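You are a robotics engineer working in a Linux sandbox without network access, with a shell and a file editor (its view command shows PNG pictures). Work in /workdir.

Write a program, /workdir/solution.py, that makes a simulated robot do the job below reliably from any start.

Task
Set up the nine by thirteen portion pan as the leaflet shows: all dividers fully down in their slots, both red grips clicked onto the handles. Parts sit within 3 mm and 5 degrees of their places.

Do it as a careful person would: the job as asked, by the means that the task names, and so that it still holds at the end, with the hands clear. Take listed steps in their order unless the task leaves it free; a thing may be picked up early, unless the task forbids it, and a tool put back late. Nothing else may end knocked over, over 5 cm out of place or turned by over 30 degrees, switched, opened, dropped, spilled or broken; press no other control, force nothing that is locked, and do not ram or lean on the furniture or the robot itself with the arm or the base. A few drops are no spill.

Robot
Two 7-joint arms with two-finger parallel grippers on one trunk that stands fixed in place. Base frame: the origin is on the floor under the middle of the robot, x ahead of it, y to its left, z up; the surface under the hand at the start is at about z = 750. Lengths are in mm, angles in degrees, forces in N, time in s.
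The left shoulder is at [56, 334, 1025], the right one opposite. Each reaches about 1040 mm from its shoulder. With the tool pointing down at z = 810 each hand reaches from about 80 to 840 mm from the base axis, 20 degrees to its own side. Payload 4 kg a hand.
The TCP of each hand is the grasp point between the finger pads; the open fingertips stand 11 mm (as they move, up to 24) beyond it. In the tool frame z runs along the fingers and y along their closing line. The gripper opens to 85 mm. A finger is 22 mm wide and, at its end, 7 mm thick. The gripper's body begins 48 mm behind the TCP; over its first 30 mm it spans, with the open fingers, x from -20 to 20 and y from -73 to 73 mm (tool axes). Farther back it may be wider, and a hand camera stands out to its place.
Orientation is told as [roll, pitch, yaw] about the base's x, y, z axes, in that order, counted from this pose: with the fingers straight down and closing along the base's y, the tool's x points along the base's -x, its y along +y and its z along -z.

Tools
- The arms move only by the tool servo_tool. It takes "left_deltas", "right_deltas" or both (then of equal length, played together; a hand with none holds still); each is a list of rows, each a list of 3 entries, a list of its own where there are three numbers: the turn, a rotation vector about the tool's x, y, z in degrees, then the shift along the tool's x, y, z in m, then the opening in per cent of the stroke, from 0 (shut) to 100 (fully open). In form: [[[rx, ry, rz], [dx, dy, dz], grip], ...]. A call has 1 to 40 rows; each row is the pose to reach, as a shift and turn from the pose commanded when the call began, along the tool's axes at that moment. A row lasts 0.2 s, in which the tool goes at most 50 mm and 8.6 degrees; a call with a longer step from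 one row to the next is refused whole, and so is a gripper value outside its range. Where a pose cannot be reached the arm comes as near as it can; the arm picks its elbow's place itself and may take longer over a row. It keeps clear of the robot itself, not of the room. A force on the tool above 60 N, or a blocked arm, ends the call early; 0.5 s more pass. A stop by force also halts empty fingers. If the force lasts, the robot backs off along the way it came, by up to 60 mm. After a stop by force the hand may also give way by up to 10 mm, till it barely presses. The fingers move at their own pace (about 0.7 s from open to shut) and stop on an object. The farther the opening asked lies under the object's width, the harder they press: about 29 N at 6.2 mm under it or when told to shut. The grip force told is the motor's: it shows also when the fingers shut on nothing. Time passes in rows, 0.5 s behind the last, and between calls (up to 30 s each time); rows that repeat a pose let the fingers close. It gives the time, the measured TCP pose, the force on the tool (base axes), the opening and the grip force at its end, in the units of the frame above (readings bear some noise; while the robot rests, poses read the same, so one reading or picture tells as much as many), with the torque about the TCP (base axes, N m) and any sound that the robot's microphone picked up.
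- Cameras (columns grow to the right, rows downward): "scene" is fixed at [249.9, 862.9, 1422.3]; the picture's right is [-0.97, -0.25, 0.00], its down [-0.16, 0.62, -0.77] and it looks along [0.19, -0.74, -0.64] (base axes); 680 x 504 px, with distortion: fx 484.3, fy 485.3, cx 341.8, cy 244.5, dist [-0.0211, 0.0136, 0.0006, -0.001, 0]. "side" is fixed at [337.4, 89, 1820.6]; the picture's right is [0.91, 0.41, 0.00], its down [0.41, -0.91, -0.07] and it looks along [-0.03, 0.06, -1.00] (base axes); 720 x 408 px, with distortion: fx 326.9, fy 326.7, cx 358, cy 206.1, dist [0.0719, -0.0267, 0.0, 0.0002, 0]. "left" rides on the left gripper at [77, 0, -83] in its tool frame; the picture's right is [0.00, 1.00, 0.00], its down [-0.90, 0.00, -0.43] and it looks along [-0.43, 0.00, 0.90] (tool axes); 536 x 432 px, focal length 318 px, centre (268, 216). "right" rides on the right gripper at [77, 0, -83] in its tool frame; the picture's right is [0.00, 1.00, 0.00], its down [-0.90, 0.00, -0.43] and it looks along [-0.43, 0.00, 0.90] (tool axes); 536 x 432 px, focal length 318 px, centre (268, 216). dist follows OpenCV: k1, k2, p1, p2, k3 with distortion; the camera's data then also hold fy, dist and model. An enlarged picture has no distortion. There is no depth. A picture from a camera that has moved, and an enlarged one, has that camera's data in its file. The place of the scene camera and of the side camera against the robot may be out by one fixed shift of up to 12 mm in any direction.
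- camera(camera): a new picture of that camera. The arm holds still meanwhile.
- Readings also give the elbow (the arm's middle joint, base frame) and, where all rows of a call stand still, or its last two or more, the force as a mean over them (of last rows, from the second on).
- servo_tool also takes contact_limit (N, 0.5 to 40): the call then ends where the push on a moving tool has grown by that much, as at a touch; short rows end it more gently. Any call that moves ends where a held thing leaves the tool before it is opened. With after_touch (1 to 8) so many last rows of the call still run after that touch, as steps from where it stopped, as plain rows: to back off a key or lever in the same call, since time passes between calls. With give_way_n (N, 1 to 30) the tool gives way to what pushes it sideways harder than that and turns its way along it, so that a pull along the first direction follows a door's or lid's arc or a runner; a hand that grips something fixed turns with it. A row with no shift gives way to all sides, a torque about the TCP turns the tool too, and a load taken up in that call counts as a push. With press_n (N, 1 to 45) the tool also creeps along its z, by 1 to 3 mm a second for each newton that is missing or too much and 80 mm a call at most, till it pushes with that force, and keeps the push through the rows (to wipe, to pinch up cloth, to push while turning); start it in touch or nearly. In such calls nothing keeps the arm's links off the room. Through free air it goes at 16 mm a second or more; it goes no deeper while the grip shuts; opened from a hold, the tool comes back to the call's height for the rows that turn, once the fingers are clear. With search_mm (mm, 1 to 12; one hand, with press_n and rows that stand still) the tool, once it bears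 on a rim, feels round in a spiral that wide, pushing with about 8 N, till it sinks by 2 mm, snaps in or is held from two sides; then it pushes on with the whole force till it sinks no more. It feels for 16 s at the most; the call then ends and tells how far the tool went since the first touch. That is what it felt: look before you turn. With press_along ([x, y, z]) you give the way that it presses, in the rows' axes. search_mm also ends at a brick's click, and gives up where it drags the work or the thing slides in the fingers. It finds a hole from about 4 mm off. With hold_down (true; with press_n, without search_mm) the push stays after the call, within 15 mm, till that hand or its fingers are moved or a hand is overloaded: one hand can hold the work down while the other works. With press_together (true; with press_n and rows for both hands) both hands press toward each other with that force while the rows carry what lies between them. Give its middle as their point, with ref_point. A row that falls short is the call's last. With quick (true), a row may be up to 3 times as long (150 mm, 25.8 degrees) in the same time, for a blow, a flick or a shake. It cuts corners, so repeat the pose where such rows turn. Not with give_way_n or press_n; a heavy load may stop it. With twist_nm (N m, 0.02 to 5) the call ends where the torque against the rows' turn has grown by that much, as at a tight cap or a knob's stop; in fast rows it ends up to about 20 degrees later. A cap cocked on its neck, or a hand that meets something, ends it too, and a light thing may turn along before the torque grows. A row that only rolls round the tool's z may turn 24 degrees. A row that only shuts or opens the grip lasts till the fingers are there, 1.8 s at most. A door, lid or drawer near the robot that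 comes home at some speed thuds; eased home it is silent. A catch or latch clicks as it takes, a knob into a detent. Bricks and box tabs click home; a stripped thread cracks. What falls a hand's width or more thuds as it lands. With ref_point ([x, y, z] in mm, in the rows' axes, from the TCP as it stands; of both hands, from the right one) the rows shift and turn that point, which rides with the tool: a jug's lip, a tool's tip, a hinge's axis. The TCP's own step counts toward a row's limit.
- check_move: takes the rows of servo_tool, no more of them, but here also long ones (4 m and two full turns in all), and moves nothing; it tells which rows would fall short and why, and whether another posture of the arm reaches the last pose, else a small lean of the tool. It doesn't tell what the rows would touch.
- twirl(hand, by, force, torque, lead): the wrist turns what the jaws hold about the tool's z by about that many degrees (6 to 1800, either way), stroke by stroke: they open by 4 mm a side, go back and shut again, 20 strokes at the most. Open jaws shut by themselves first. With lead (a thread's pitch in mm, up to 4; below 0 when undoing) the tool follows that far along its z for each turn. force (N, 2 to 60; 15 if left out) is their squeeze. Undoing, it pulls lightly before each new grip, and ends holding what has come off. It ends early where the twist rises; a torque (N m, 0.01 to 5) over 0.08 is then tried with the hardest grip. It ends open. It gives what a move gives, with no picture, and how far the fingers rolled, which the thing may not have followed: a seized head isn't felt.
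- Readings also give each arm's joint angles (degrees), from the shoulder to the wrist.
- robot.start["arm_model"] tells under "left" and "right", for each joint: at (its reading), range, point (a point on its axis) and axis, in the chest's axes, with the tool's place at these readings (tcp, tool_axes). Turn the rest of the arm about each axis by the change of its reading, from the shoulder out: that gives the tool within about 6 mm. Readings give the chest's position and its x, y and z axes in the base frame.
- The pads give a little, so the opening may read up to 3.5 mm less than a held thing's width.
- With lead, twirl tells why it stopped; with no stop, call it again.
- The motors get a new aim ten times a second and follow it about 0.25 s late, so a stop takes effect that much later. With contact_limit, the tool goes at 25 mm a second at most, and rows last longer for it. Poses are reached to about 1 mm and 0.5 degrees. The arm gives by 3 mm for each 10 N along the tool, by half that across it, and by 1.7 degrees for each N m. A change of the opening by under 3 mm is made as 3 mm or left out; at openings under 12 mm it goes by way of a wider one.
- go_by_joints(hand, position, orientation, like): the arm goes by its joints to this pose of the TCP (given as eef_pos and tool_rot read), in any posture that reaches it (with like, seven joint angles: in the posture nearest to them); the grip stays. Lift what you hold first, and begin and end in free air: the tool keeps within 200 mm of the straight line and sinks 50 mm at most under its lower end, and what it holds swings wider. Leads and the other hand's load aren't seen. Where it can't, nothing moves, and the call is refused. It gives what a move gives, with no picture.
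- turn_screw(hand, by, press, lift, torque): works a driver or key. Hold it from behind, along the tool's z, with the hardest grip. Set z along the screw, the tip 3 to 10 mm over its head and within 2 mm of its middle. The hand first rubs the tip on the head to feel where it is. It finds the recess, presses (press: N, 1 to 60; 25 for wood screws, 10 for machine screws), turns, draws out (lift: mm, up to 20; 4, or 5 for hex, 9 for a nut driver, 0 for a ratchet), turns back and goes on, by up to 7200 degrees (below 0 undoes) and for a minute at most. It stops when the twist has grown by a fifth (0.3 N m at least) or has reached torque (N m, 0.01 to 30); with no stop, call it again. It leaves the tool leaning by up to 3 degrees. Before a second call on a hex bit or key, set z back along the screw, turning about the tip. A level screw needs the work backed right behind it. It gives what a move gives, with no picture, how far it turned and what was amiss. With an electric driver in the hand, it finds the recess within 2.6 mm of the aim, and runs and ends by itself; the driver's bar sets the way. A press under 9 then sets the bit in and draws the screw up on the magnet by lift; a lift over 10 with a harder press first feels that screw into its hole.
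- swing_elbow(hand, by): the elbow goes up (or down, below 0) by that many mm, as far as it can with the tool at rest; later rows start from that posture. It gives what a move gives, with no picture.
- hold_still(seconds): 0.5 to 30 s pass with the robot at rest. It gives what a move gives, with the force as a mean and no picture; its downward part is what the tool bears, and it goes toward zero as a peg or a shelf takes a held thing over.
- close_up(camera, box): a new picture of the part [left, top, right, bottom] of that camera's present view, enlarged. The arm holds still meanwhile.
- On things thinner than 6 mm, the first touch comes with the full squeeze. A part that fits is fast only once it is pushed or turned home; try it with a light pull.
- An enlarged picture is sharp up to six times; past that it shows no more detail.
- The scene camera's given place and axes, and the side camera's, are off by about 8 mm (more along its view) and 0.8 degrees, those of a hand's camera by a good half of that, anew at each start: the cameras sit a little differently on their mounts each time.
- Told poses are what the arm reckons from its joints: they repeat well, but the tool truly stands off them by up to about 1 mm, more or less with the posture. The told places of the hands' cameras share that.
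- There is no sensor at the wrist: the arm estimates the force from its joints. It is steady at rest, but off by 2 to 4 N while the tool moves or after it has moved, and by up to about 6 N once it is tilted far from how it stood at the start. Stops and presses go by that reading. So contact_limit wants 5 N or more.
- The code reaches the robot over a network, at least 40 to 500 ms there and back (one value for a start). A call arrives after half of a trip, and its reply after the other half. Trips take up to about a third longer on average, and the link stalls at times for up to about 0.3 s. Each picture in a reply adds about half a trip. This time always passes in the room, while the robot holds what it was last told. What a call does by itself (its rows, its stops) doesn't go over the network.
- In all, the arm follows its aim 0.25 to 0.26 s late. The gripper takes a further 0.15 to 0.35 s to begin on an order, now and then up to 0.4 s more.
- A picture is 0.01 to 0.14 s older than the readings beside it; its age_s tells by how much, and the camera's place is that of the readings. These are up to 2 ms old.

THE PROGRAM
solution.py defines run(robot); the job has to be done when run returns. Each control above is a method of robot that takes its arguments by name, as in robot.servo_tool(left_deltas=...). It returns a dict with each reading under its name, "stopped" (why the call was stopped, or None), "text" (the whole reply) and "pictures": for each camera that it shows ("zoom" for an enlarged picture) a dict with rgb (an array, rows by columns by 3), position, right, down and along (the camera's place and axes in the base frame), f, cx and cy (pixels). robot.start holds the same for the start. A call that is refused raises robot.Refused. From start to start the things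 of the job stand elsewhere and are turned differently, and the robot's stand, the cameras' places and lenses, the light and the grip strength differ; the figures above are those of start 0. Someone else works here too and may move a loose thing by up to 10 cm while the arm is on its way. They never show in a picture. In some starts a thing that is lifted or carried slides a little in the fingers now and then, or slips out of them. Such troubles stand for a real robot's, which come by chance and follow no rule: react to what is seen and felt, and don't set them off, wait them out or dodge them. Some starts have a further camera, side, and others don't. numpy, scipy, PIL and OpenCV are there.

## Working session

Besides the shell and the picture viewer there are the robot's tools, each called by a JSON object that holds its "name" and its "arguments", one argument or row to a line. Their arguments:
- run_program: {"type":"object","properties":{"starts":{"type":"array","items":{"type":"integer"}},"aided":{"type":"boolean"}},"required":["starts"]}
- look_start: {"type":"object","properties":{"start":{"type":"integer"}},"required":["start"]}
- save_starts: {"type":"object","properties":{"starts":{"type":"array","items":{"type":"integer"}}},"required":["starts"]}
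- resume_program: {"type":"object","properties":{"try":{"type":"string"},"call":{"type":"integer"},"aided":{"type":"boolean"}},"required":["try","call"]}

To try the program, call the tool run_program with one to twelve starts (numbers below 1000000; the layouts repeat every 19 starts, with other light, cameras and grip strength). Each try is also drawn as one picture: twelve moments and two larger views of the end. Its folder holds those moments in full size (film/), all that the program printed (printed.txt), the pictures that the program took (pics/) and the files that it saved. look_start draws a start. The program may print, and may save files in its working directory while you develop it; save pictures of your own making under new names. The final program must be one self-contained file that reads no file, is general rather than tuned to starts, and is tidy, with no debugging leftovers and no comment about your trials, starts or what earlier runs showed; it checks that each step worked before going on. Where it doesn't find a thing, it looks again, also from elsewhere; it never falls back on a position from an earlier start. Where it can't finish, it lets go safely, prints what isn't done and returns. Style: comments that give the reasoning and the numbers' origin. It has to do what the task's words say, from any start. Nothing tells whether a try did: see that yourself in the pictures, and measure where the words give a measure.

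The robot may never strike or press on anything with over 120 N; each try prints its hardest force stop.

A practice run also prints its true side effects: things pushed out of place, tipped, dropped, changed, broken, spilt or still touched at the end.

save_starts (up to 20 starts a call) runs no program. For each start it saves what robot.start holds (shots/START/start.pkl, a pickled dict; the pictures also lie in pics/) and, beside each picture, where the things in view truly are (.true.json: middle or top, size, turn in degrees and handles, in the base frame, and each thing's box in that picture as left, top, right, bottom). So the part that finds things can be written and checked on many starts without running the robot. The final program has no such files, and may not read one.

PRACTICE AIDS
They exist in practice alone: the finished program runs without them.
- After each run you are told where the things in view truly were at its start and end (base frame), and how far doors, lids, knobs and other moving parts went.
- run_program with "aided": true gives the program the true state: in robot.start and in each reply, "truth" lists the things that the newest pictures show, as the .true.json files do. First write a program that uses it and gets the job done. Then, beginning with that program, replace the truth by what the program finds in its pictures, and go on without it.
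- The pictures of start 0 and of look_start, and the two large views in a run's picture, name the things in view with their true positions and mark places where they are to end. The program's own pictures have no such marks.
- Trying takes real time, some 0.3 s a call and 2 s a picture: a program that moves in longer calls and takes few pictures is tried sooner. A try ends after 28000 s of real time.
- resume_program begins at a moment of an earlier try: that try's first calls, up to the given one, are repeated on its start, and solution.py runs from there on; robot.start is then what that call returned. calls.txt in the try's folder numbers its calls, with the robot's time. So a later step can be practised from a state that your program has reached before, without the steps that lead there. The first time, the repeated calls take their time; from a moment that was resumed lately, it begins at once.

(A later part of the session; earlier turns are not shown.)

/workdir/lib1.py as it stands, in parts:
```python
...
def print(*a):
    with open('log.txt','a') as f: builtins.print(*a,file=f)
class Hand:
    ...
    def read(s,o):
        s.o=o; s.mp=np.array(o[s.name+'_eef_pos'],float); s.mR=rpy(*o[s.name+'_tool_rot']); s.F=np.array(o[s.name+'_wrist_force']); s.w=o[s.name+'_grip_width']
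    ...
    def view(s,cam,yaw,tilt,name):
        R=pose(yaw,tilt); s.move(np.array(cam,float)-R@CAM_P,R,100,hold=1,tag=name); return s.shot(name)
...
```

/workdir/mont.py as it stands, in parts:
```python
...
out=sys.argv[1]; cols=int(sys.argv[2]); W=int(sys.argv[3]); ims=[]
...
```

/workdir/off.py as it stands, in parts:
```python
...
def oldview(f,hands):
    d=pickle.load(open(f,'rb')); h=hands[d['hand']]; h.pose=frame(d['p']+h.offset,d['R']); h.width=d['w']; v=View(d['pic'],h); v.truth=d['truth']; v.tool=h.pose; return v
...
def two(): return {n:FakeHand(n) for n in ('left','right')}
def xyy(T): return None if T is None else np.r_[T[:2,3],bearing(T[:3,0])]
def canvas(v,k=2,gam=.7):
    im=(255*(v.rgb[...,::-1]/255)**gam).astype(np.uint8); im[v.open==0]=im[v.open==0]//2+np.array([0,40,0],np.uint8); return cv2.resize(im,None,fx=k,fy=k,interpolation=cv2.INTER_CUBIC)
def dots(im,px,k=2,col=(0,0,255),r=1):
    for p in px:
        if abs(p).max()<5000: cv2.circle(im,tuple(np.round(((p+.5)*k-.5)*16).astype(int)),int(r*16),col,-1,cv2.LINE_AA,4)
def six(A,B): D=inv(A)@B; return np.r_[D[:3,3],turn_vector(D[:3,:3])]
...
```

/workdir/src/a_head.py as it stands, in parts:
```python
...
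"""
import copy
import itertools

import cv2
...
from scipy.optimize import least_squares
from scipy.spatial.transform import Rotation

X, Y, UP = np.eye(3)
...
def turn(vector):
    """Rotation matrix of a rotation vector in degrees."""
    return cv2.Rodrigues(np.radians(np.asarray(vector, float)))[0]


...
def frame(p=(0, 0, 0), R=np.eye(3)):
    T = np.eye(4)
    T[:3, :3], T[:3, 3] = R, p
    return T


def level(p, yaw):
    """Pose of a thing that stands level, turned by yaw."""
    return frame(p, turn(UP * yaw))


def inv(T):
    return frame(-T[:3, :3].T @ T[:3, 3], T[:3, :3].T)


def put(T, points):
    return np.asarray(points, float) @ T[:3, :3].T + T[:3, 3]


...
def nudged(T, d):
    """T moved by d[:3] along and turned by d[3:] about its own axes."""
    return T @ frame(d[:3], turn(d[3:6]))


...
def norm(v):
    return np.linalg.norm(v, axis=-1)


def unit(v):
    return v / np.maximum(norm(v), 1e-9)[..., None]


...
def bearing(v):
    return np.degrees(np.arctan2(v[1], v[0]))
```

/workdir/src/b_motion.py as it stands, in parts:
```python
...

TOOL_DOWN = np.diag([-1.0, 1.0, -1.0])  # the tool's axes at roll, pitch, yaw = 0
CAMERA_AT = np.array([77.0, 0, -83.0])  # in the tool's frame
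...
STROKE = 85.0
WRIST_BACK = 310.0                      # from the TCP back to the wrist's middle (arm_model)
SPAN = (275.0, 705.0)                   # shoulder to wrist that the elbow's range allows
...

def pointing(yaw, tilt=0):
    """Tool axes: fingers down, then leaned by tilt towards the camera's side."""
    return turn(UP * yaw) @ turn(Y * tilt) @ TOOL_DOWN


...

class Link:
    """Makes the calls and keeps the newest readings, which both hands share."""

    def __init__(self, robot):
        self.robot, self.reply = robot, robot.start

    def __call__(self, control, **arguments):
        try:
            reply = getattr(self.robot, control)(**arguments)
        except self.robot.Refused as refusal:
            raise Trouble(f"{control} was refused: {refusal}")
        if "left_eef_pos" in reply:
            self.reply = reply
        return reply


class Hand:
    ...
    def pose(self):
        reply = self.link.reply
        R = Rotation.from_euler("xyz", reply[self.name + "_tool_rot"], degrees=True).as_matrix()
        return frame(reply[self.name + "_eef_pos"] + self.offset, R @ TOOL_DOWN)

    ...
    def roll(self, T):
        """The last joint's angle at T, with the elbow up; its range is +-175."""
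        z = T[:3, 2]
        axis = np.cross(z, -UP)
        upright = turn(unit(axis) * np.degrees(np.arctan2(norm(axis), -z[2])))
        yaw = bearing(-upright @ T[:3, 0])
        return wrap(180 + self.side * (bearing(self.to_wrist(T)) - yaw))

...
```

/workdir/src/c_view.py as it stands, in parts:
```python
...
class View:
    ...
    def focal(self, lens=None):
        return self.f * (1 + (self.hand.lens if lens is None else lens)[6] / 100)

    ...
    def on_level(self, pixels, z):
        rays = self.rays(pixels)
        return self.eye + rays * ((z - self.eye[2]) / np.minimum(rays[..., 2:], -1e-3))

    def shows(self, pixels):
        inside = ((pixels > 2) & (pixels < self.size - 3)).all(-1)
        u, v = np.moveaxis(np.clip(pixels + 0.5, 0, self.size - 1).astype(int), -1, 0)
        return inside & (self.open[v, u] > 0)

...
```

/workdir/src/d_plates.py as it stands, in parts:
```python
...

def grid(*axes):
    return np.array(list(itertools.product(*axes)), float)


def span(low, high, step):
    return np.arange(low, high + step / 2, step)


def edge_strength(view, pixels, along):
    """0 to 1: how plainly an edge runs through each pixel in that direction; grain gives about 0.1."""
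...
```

```bash
cd /workdir; mkdir -p old; cp -r src old/src_008; mv aid1.py anom.py base.py cal0.npy e1.py e2.py e3.py fit0.py lib1.py mont.py t1.py old/; mv src/x1.py old/
python - <<'E'
import re
p='src/a_head.py'; s=open(p).read()
s=s.replace("import copy\nimport itertools","import copy\nimport functools\nimport itertools").replace("from scipy.spatial.transform","from scipy.spatial import ConvexHull, cKDTree\nfrom scipy.spatial.transform")
s+='''def tilt(direction):
    """Angle of a unit vector from straight down."""
    return np.degrees(np.arccos(np.clip(-direction[2], -1, 1)))


def grid(*axes):
    return np.array(list(itertools.product(*axes)), float)


def span(low, high, step):
    return np.arange(low, high + step / 2, step)


def both(*values):
    """The values and their negatives."""
    return sorted({s * v for v in values for s in (-1, 1)})


HALF_TURN = level([0, 0, 0], 180)


'''
open(p,'w').write(s)
p='src/d_plates.py'; s=open(p).read()
s=s.replace('''def grid(*axes):
    return np.array(list(itertools.product(*axes)), float)


def span(low, high, step):
    return np.arange(low, high + step / 2, step)


''','')
open(p,'w').write(s)
E
cat > src/a_parts.py <<'E'
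# ---------------------------------------------------------------- the gripper

TOOL_DOWN = np.diag([-1.0, 1.0, -1.0])  # the tool's axes at roll, pitch, yaw = 0
CAMERA_AT = np.array([77.0, 0, -83.0])  # in the tool's frame
CAMERA_LEAN = 25.5                      # from the tool's z towards the fingers
STROKE = 85.0
FINGER_HALF = 11.0


def pointing(yaw, lean=0):
    """Tool axes: fingers down, then leaned towards the camera's side."""
    return turn(UP * yaw) @ turn(Y * lean) @ TOOL_DOWN


def tip_length(width):
    """How far the fingertips stand beyond the TCP (felt on the board at these openings)."""
    return np.interp(width, [0, 16, 30, 46, 56, 66, 85], [24, 24.4, 23.7, 21.6, 19.7, 17.6, 11])


def gripper_pieces(width):
    """The gripper as convex pieces (corner points, tool frame), measured in its camera's pictures."""
    tip, y = tip_length(width), width / 2
    shapes = [(FINGER_HALF, [(y, tip), (y + 7, tip), (y + 9, tip - 30), (y + 13, tip - 38), (y, tip - 38)]),
              (14, [(y, tip - 38), (y + 13, tip - 36), (y + 32, tip - 47), (y + 32, tip - 58), (y, tip - 52)]),
              (20, [(y + 1, tip - 42), (y + 14, tip - 42), (y + 32, tip - 55), (73, -68), (73, -95), (5, -95)])]
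    pieces = [np.array([[s * x, side * a, b] for a, b in outline for s in (-1, 1)])
              for x, outline in shapes for side in (-1, 1)]
    return pieces + [grid((-22, 22), (-40, 40), (-80, -48)),      # palm
                     grid((-45, 45), (-45, 45), (-310, -78)),     # body and wrist
                     grid((-80, 80), (-45, 45), (-230, -105)),    # what stands out from them
                     grid((45, 102), (-20, 20), (-125, -74))]     # the camera


@functools.lru_cache(None)
def gripper_skin(width):
    """Points all over the gripper, closest on the fingers."""
    skin = []
    for piece, apart in zip(gripper_pieces(width), [3, 3, 4, 4, 5, 5, 5, 14, 14, 6]):
        for a, b, c in piece[ConvexHull(piece).simplices]:
            shares = np.linspace(0, 1, int(norm(np.array([b - a, c - a])).max() / apart * 1.5) + 2)
            uv = grid(shares, shares)
            points = a + uv[uv.sum(1) < 1.001] @ [b - a, c - a]
            skin.append(np.c_[points, np.floor(points / apart), np.full(len(points), apart)])
    skin = np.concatenate(skin)
    thinned = skin[np.unique(skin[:, 3:], axis=0, return_index=True)[1], :3]
    return np.concatenate([thinned] + gripper_pieces(width))


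# ---------------------------------------------------------------- the parts
# Sizes as measured in the hand cameras' pictures and by touch.

TABLE_Z = 750.0
BOARD_Z = TABLE_Z + 12
# The pan's frame lies on the board, under the pan's middle, with y from handle to handle.
RIM = np.array([116.0, 166.5])    # half sizes of the middle line of its 3 mm wall
RIM_TOP, PAN_FLOOR = 54.0, 4.0
HANDLE_Y, HANDLE_Z, HANDLE_HALF = 200.0, 46.5, 50.0
# A part's frame lies in its middle, with x along it and z to the side that ends on top.
HALF_HEIGHT, HALF_THICK = 23.0, 1.0
RACK_TOP = BOARD_Z + 54           # top edge of a divider that stands in its rack
LONG_AT = (np.arange(3) - 1) * 229 / 4      # the slots divide the inside evenly
SHORT_AT = (np.arange(6) - 2.5) * 330 / 7


class Hold:
    """A way to hold a part; pose is the tool's in the part's frame.

    roll is the side that the fingers come from (0: its top), along their place on it,
    lean their slant lengthwise, and depth how far past that side the tips reach.
    """

    def __init__(self, size, roll, along, lean, facing, depth, width=None):
        self.roll, self.along, self.lean, self.depth = roll, along, lean, depth
        across, towards = size[[2, 1]] if roll % 180 else size[[1, 2]]
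        self.width = 2 * across if width is None else width
        self.pinch = self.width > 40  # a divider from edge to edge
        self.opening = self.width + (10 if self.pinch else 14)
        side, R = turn(X * roll), pointing(180 if facing > 0 else 0, lean)
        tips = np.array([along, 0, towards - depth + FINGER_HALF * abs(np.sin(np.radians(lean)))])
        self.pose = frame(side @ (tips - R[:, 2] * tip_length(self.width)), side @ R)
        self.middle = side @ [along, 0, towards - depth / 2]  # of what the pads cover


class Kind:
    """One sort of part: its half sizes, its places in the pan's frame, and the ways to hold it."""

    def __init__(self, name, size, slots, holds):
        self.name, self.size, self.half, self.slots = name, np.array(size), size[0], slots
        self.corners = grid(*[(-v, v) for v in size])
        self.holds = [Hold(self.size, *row) for rows in holds for row in itertools.product(*rows)]


class Divider(Kind):
    def __init__(self, name, length, notches, notch_side, slots, pitch, places):
        a, h = length / 2, HALF_HEIGHT
        super().__init__(name, (a, HALF_THICK, h), slots, [
            ((0, 180), places, (-20, -10, 0, 5, 10, 15, 20, 25, 35), (1, -1), (25, 15)),
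            ((90, -90), both(0, 6, 12, 18, 26, 36, 50), both(0, 12, 24), (1, -1), (11, 2))])
        self.pitch = pitch  # in its rack
        corners = [(-a + 3, h), (-a, h - 3), (-a, 3 - h), (3 - a, -h),
                   (a - 3, -h), (a, 3 - h), (a, h - 3), (a - 3, h)]
        for at in notches[::-1]:  # 3.2 wide, half the height deep, with a 9.5 wide mouth
            corners += [(at + 4.75, h), (at + 1.6, h - 5), (at + 1.6, 0),
                        (at - 1.6, 0), (at - 1.6, h - 5), (at - 4.75, h)]
        points, outward = [], []
        for (x0, z0), (x1, z1) in zip(corners, corners[1:] + corners[:1]):
            size = np.hypot(x1 - x0, z1 - z0)
            # The few edges across the divider are sampled closely: only they fix it lengthwise.
            count = int(size / (6 if z0 == z1 else 2.5))
            for share in (np.arange(count) + 0.5) / max(count, 1):
                points.append([x0 + share * (x1 - x0), 0, (z0 + share * (z1 - z0)) * notch_side])
                outward.append([(z1 - z0) / size, 0, (x0 - x1) / size * notch_side])
        self.points, self.outward = np.array(points), np.array(outward)
        self.lengthwise = np.abs(self.outward[:, 0]) < 0.01


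# The slots are listed from far to near as seen from the rack, so nothing is carried over a filled one.
LONG = Divider("long divider", 328, SHORT_AT, 1,
               [level([x, 0, PAN_FLOOR + HALF_HEIGHT], 90) for x in LONG_AT[::-1]],
               40, both(0, 14, 30, 47, 62, 94, 125))
SHORT = Divider("short divider", 227, LONG_AT, -1,
                [level([0, y, PAN_FLOOR + HALF_HEIGHT], 0) for y in SHORT_AT[::-1]],
                30, both(0, 12, 21, 28.6, 36, 57, 80))
# Clicked on, a grip's middle is 3.5 mm over the handle's wire.
GRIP = Kind("grip", (45, 10, 9.5), [level([0, y, HANDLE_Z + 3.5], 0) for y in both(HANDLE_Y)],
            [((0, 90, 180, -90), both(0, 12, 22, 34), both(0, 10, 20, 30, 45), (1, -1), (16.5, 11))])
# Its section as three convex pieces (y, z): the chamfered back and the channel's two lips.
GRIP_PIECES = [np.array([[x, y, z] for y, z in section for x in (-45, 45)]) for section in (
    [(-10, 1), (10, 1), (10, 6.5), (6, 9.5), (-6, 9.5), (-10, 6.5)],
    [(-10, -9.5), (-4.5, -9.5), (-3.5, -7), (-3.5, 6), (-10, 6)],
    [(10, -9.5), (4.5, -9.5), (3.5, -7), (3.5, 6), (10, 6)])]
E
python - <<'E'
p='src/b_motion.py'; s=open(p).read()
a=s.index('TOOL_DOWN = np.diag'); b=s.index('WRIST_BACK =')
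s=s[:a]+s[b:]
a=s.index('def pointing('); b=s.index('class Link:')
s=s[:a]+s[b:]
open(p,'w').write(s)
E
cat > src/e_grips.py <<'E'


# ---------------------------------------------------------------- the red grips

def red_patches(view):
    """Outlines (pixels) of the red patches. Green over red is under 0.33 on a grip, over 0.55 on wood."""
    rgb = cv2.GaussianBlur(view.rgb, (0, 0), 0.7)
    red = (rgb[..., 1:].max(-1) < 0.44 * rgb[..., 0] - 3).astype(np.uint8)
    red = cv2.morphologyEx(red, cv2.MORPH_OPEN, np.ones((3, 3), np.uint8))
    outlines = cv2.findContours(red, cv2.RETR_EXTERNAL, cv2.CHAIN_APPROX_NONE)[0]
    return [outline[:, 0].astype(float) for outline in outlines if len(outline) > 30]


def red_places(view, pan):
    """Rough poses of the grip-sized red patches round the pan, the largest first."""
    found = []
    for outline in red_patches(view):
        points = view.on_level(outline, BOARD_Z + 25)
        middle = points.mean(0)
        area = cv2.contourArea(points[:, :2].astype(np.float32))
        x, y, _ = put(inv(pan), middle)
        # The leaflet behind the pan has red drawings, and there are red things beyond the board.
        if 350 < area < 4000 and -330 < x < 150 and abs(y) < 470:
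            along = np.linalg.svd(points - middle, full_matrices=False)[2][0]
            found.append((area, level([*middle[:2], BOARD_Z + GRIP.size[2]], bearing(along))))
    return [pose for _, pose in sorted(found, key=lambda item: -item[0])]


def grip_outline(view, guess, reach):
    """The red outline's pixels within reach (mm) of the guessed grip, except at the fingers."""
    pixels = np.concatenate(red_patches(view) + [np.zeros((0, 2))])
    scale = view.focal() / norm(guess[:3, 3] - view.eye)
    pixels = pixels[view.shows(pixels) & (outside_grip(view, guess, pixels) < reach * scale)]
    return pixels[::len(pixels) // 250 + 1]


def outside_grip(view, pose, pixels):
    """How far (pixels) each pixel lies outside the picture of a grip at this pose."""
    distances = []
    for piece in GRIP_PIECES:
        corners = view.pixels(put(pose, piece))
        corners = corners[cv2.convexHull(corners.astype(np.float32), returnPoints=False)[:, 0]]
        normals = unit(np.roll(corners, -1, 0) - corners)[:, ::-1] * [1, -1]
        distances.append((pixels @ normals.T - (corners * normals).sum(1)).max(1))
    return np.min(distances, 0)


def fit_grip(guess, views, doubt, reach=15):
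    """The grip's pose from its red outline, and the mean miss in mm (inf if it is not seen)."""
    outlines = [(view, grip_outline(view, guess, reach)) for view in views]
    if sum(len(pixels) for _, pixels in outlines) < 40:
        return guess, np.inf

    def misses(d):
        # The outline's pixels are the outermost red ones, so they lie half a pixel inside.
        return np.concatenate([(outside_grip(view, nudged(guess, d), pixels) + 0.5)
                               * norm(guess[:3, 3] - view.eye) / view.focal() for view, pixels in outlines])

    d = np.zeros(6)
    for loss, scale in (("soft_l1", 1.0), ("cauchy", 0.3)):
        d = least_squares(lambda d: np.r_[misses(d), 0.5 * d / doubt], d, loss=loss, f_scale=scale, max_nfev=25).x
    return nudged(guess, d), np.minimum(np.abs(misses(d)), 2).mean()
E
cat > t6.py <<'E'
from off import *
H=two(); ims=[]
for f in sorted(glob.glob('runs/005_*/*_g*.pkl')):
    n=f.split('_')[-1][:-4]
    if n not in('ghover','glift','grips'): continue
    v=oldview(f,H); T=[t for t in v.truth if 'grip' in t['name']]
    if n=='grips':
        pan=[t for t in v.truth if t['name']=='portion pan'][0]
        print(f[5:],[xyy(p).round() for p in red_places(v,level([*pan['centre'][:2],762],0))],[(t['centre'][:2],t['yaw']) for t in T]); continue
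    t=min(T,key=lambda t:norm(t['centre']-v.tool[:3,3])); G=level(t['centre'],t['yaw']+90); out=[]
    t0=time.time()
    for r in (0,90,180,-90):
        P,m=fit_grip(G@frame(R=turn(X*r)),[v],np.array([5,5,3,2,2,5])); out.append(round(m,2))
        if r==0: P0=P
    print(f[5:],six(G,P0).round(1),out,round(time.time()-t0,2))
E
python t6.py
```

```text
005_start13/057_grips.pkl [array([438., 104., -89.]), array([ 474.,  218., -129.])] [([472.0, 221.0], 141.0), ([435.0, 101.0], 1.0)]
005_start13/058_ghover.pkl [  6.    0.3 -18.2   0.1  -4.4   0.9] [np.float64(0.49), np.float64(0.39), np.float64(0.56), np.float64(0.37)] 0.23
005_start13/060_glift.pkl [  6.4  -0.2 -21.4   0.3 -11.4  -1. ] [np.float64(0.56), np.float64(0.47), np.float64(0.71), np.float64(0.47)] 0.26
005_start13/064_ghover.pkl [-2.3  1.8 -1.7  1.3  3.4 -0.6] [np.float64(0.25), np.float64(0.29), np.float64(0.37), np.float64(0.29)] 0.2
005_start13/066_glift.pkl [-4.1  1.5 -2.8 -1.4  6.5 -0.7] [np.float64(0.66), np.float64(0.66), np.float64(0.81), np.float64(0.64)] 0.24
005_start2/057_grips.pkl [array([291., -30., 171.]), array([287.,  70., -65.])] [([288.0, 75.0], 24.0), ([295.0, -31.0], -100.0)]
005_start2/058_ghover.pkl [  9.4  -0.1 -15.9   0.1  -6.3   0.3] [np.float64(0.25), np.float64(0.23), np.float64(0.31), np.float64(0.23)] 0.17
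005_start2/060_glift.pkl [ 12.3   1.4 -18.9  -0.2  -8.6   1.1] [np.float64(0.41), np.float64(0.39), np.float64(1.17), np.float64(0.4)] 0.24
005_start2/064_ghover.pkl [ 5.4  4.   1.5 -0.4 14.   0.6] [np.float64(0.32), np.float64(0.28), np.float64(0.46), np.float64(0.28)] 0.21
005_start2/066_glift.pkl [ 5.5  5.5 -2.6 -0.   9.3 -1. ] [np.float64(0.3), np.float64(0.31), np.float64(0.42), np.float64(0.31)] 0.23
005_start3/057_grips.pkl [array([ 241.,  179., -129.]), array([ 254.,   10., -133.])] [([240.0, 180.0], 140.0), ([253.0, 5.0], 137.0)]
005_start3/058_ghover.pkl [ 1.3 -2.1 -4.7 -1.3 -1.6  0.2] [np.float64(0.35), np.float64(0.27), np.float64(0.42), np.float64(0.27)] 0.21
005_start3/060_glift.pkl [ 3.4 -1.9 -8.6 -0.3 -8.2  0.1] [np.float64(0.48), np.float64(0.46), np.float64(0.65), np.float64(0.48)] 0.24
005_start3/064_ghover.pkl [ -0.2  -0.8 -15.8  -1.3  -4.1   0. ] [np.float64(0.33), np.float64(0.33), np.float64(0.42), np.float64(0.31)] 0.21
005_start3/066_glift.pkl [  0.8  -1.9 -18.    0.1  -9.7  -0.5] [np.float64(0.45), np.float64(0.44), np.float64(1.3), np.float64(0.45)] 0.24
005_start8/057_grips.pkl [array([ 226.,   68., -101.]), array([244., -99., -69.])] [([222.0, 71.0], -11.0), ([241.0, -101.0], -159.0)]
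005_start8/058_ghover.pkl [ 0.8  2.7 -7.6 -2.2 -4.2 -0.2] [np.float64(0.29), np.float64(0.27), np.float64(0.4), np.float64(0.27)] 0.2
005_start8/060_glift.pkl [ 1.4  4.  -9.2  0.6 -8.3  0.6] [np.float64(0.4), np.float64(0.44), np.float64(0.53), np.float64(0.43)] 0.24
005_start8/064_ghover.pkl [-4.   1.8 -6.5 -1.6  5.9  0.5] [np.float64(0.34), np.float64(0.25), np.float64(0.41), np.float64(0.23)] 0.22
005_start8/066_glift.pkl [-5.   2.1 -7.4  0.5  7.4 -1.2] [np.float64(0.46), np.float64(0.45), np.float64(0.61), np.float64(0.48)] 0.24
```

```bash
cd /workdir; cat > t6.py <<'E'
from off import *
H=two(); ims=[]
H['left'].lens=np.array([-0.1,1.3,-11.6,0.3,0,-0.1,-0.2]); H['right'].lens=np.array([0.5,-4.1,3.8,-0.3,0.3,-0.2,-0.2])
for f in sorted(glob.glob('runs/005_start13/*_g*.pkl')):
    n=f.split('_')[-1][:-4]
    if n not in('ghover','glift'): continue
    v=oldview(f,H); T=[t for t in v.truth if 'grip' in t['name']]
    t=min(T,key=lambda t:norm(t['centre']-v.tool[:3,3])); G=level(np.array(t['centre'])+UP*.5,t['yaw']+90); out=[]
    for r in (0,90,180,-90):
        P,m=fit_grip(G@frame(R=turn(X*r)),[v],np.array([5,5,3,2,2,5])); out.append(round(float(m),2))
        if r==0: P0=P
    print(f[5:],six(G,P0).round(1),out)
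    k=5; im=canvas(v,k); dots(im,grip_outline(v,G,15),k,(0,255,0),1)
    for pc in GRIP_PIECES: cv2.polylines(im,[cv2.convexHull(((v.pixels(put(G,pc))+.5)*k-.5).astype(np.int32))],True,(255,255,0),1)
    c=((v.pixels(G[:3,3]))*k).astype(int); ims.append(np.rot90(im[max(0,c[1]-620):c[1]+520,c[0]-170:c[0]+170]).copy())
w=min(i.shape[1] for i in ims); cv2.imwrite('v/a.png',np.vstack([i[:,:w] for i in ims[:3]]))
E
python t6.py
```

```text
005_start13/058_ghover.pkl [ 0.8  0.1 -7.6  0.  -4.   1. ] [0.51, 0.37, 0.57, 0.36]
005_start13/060_glift.pkl [  1.7   0.2 -11.   -1.9 -11.3  -0.1] [0.61, 0.52, 0.78, 0.51]
005_start13/064_ghover.pkl [-1.2  0.2 -6.6  1.   3.8 -0.3] [0.24, 0.29, 0.36, 0.28]
005_start13/066_glift.pkl [-2.5 -0.9 -8.2 -0.   7.4  1.4] [0.63, 0.61, 0.79, 0.61]
```

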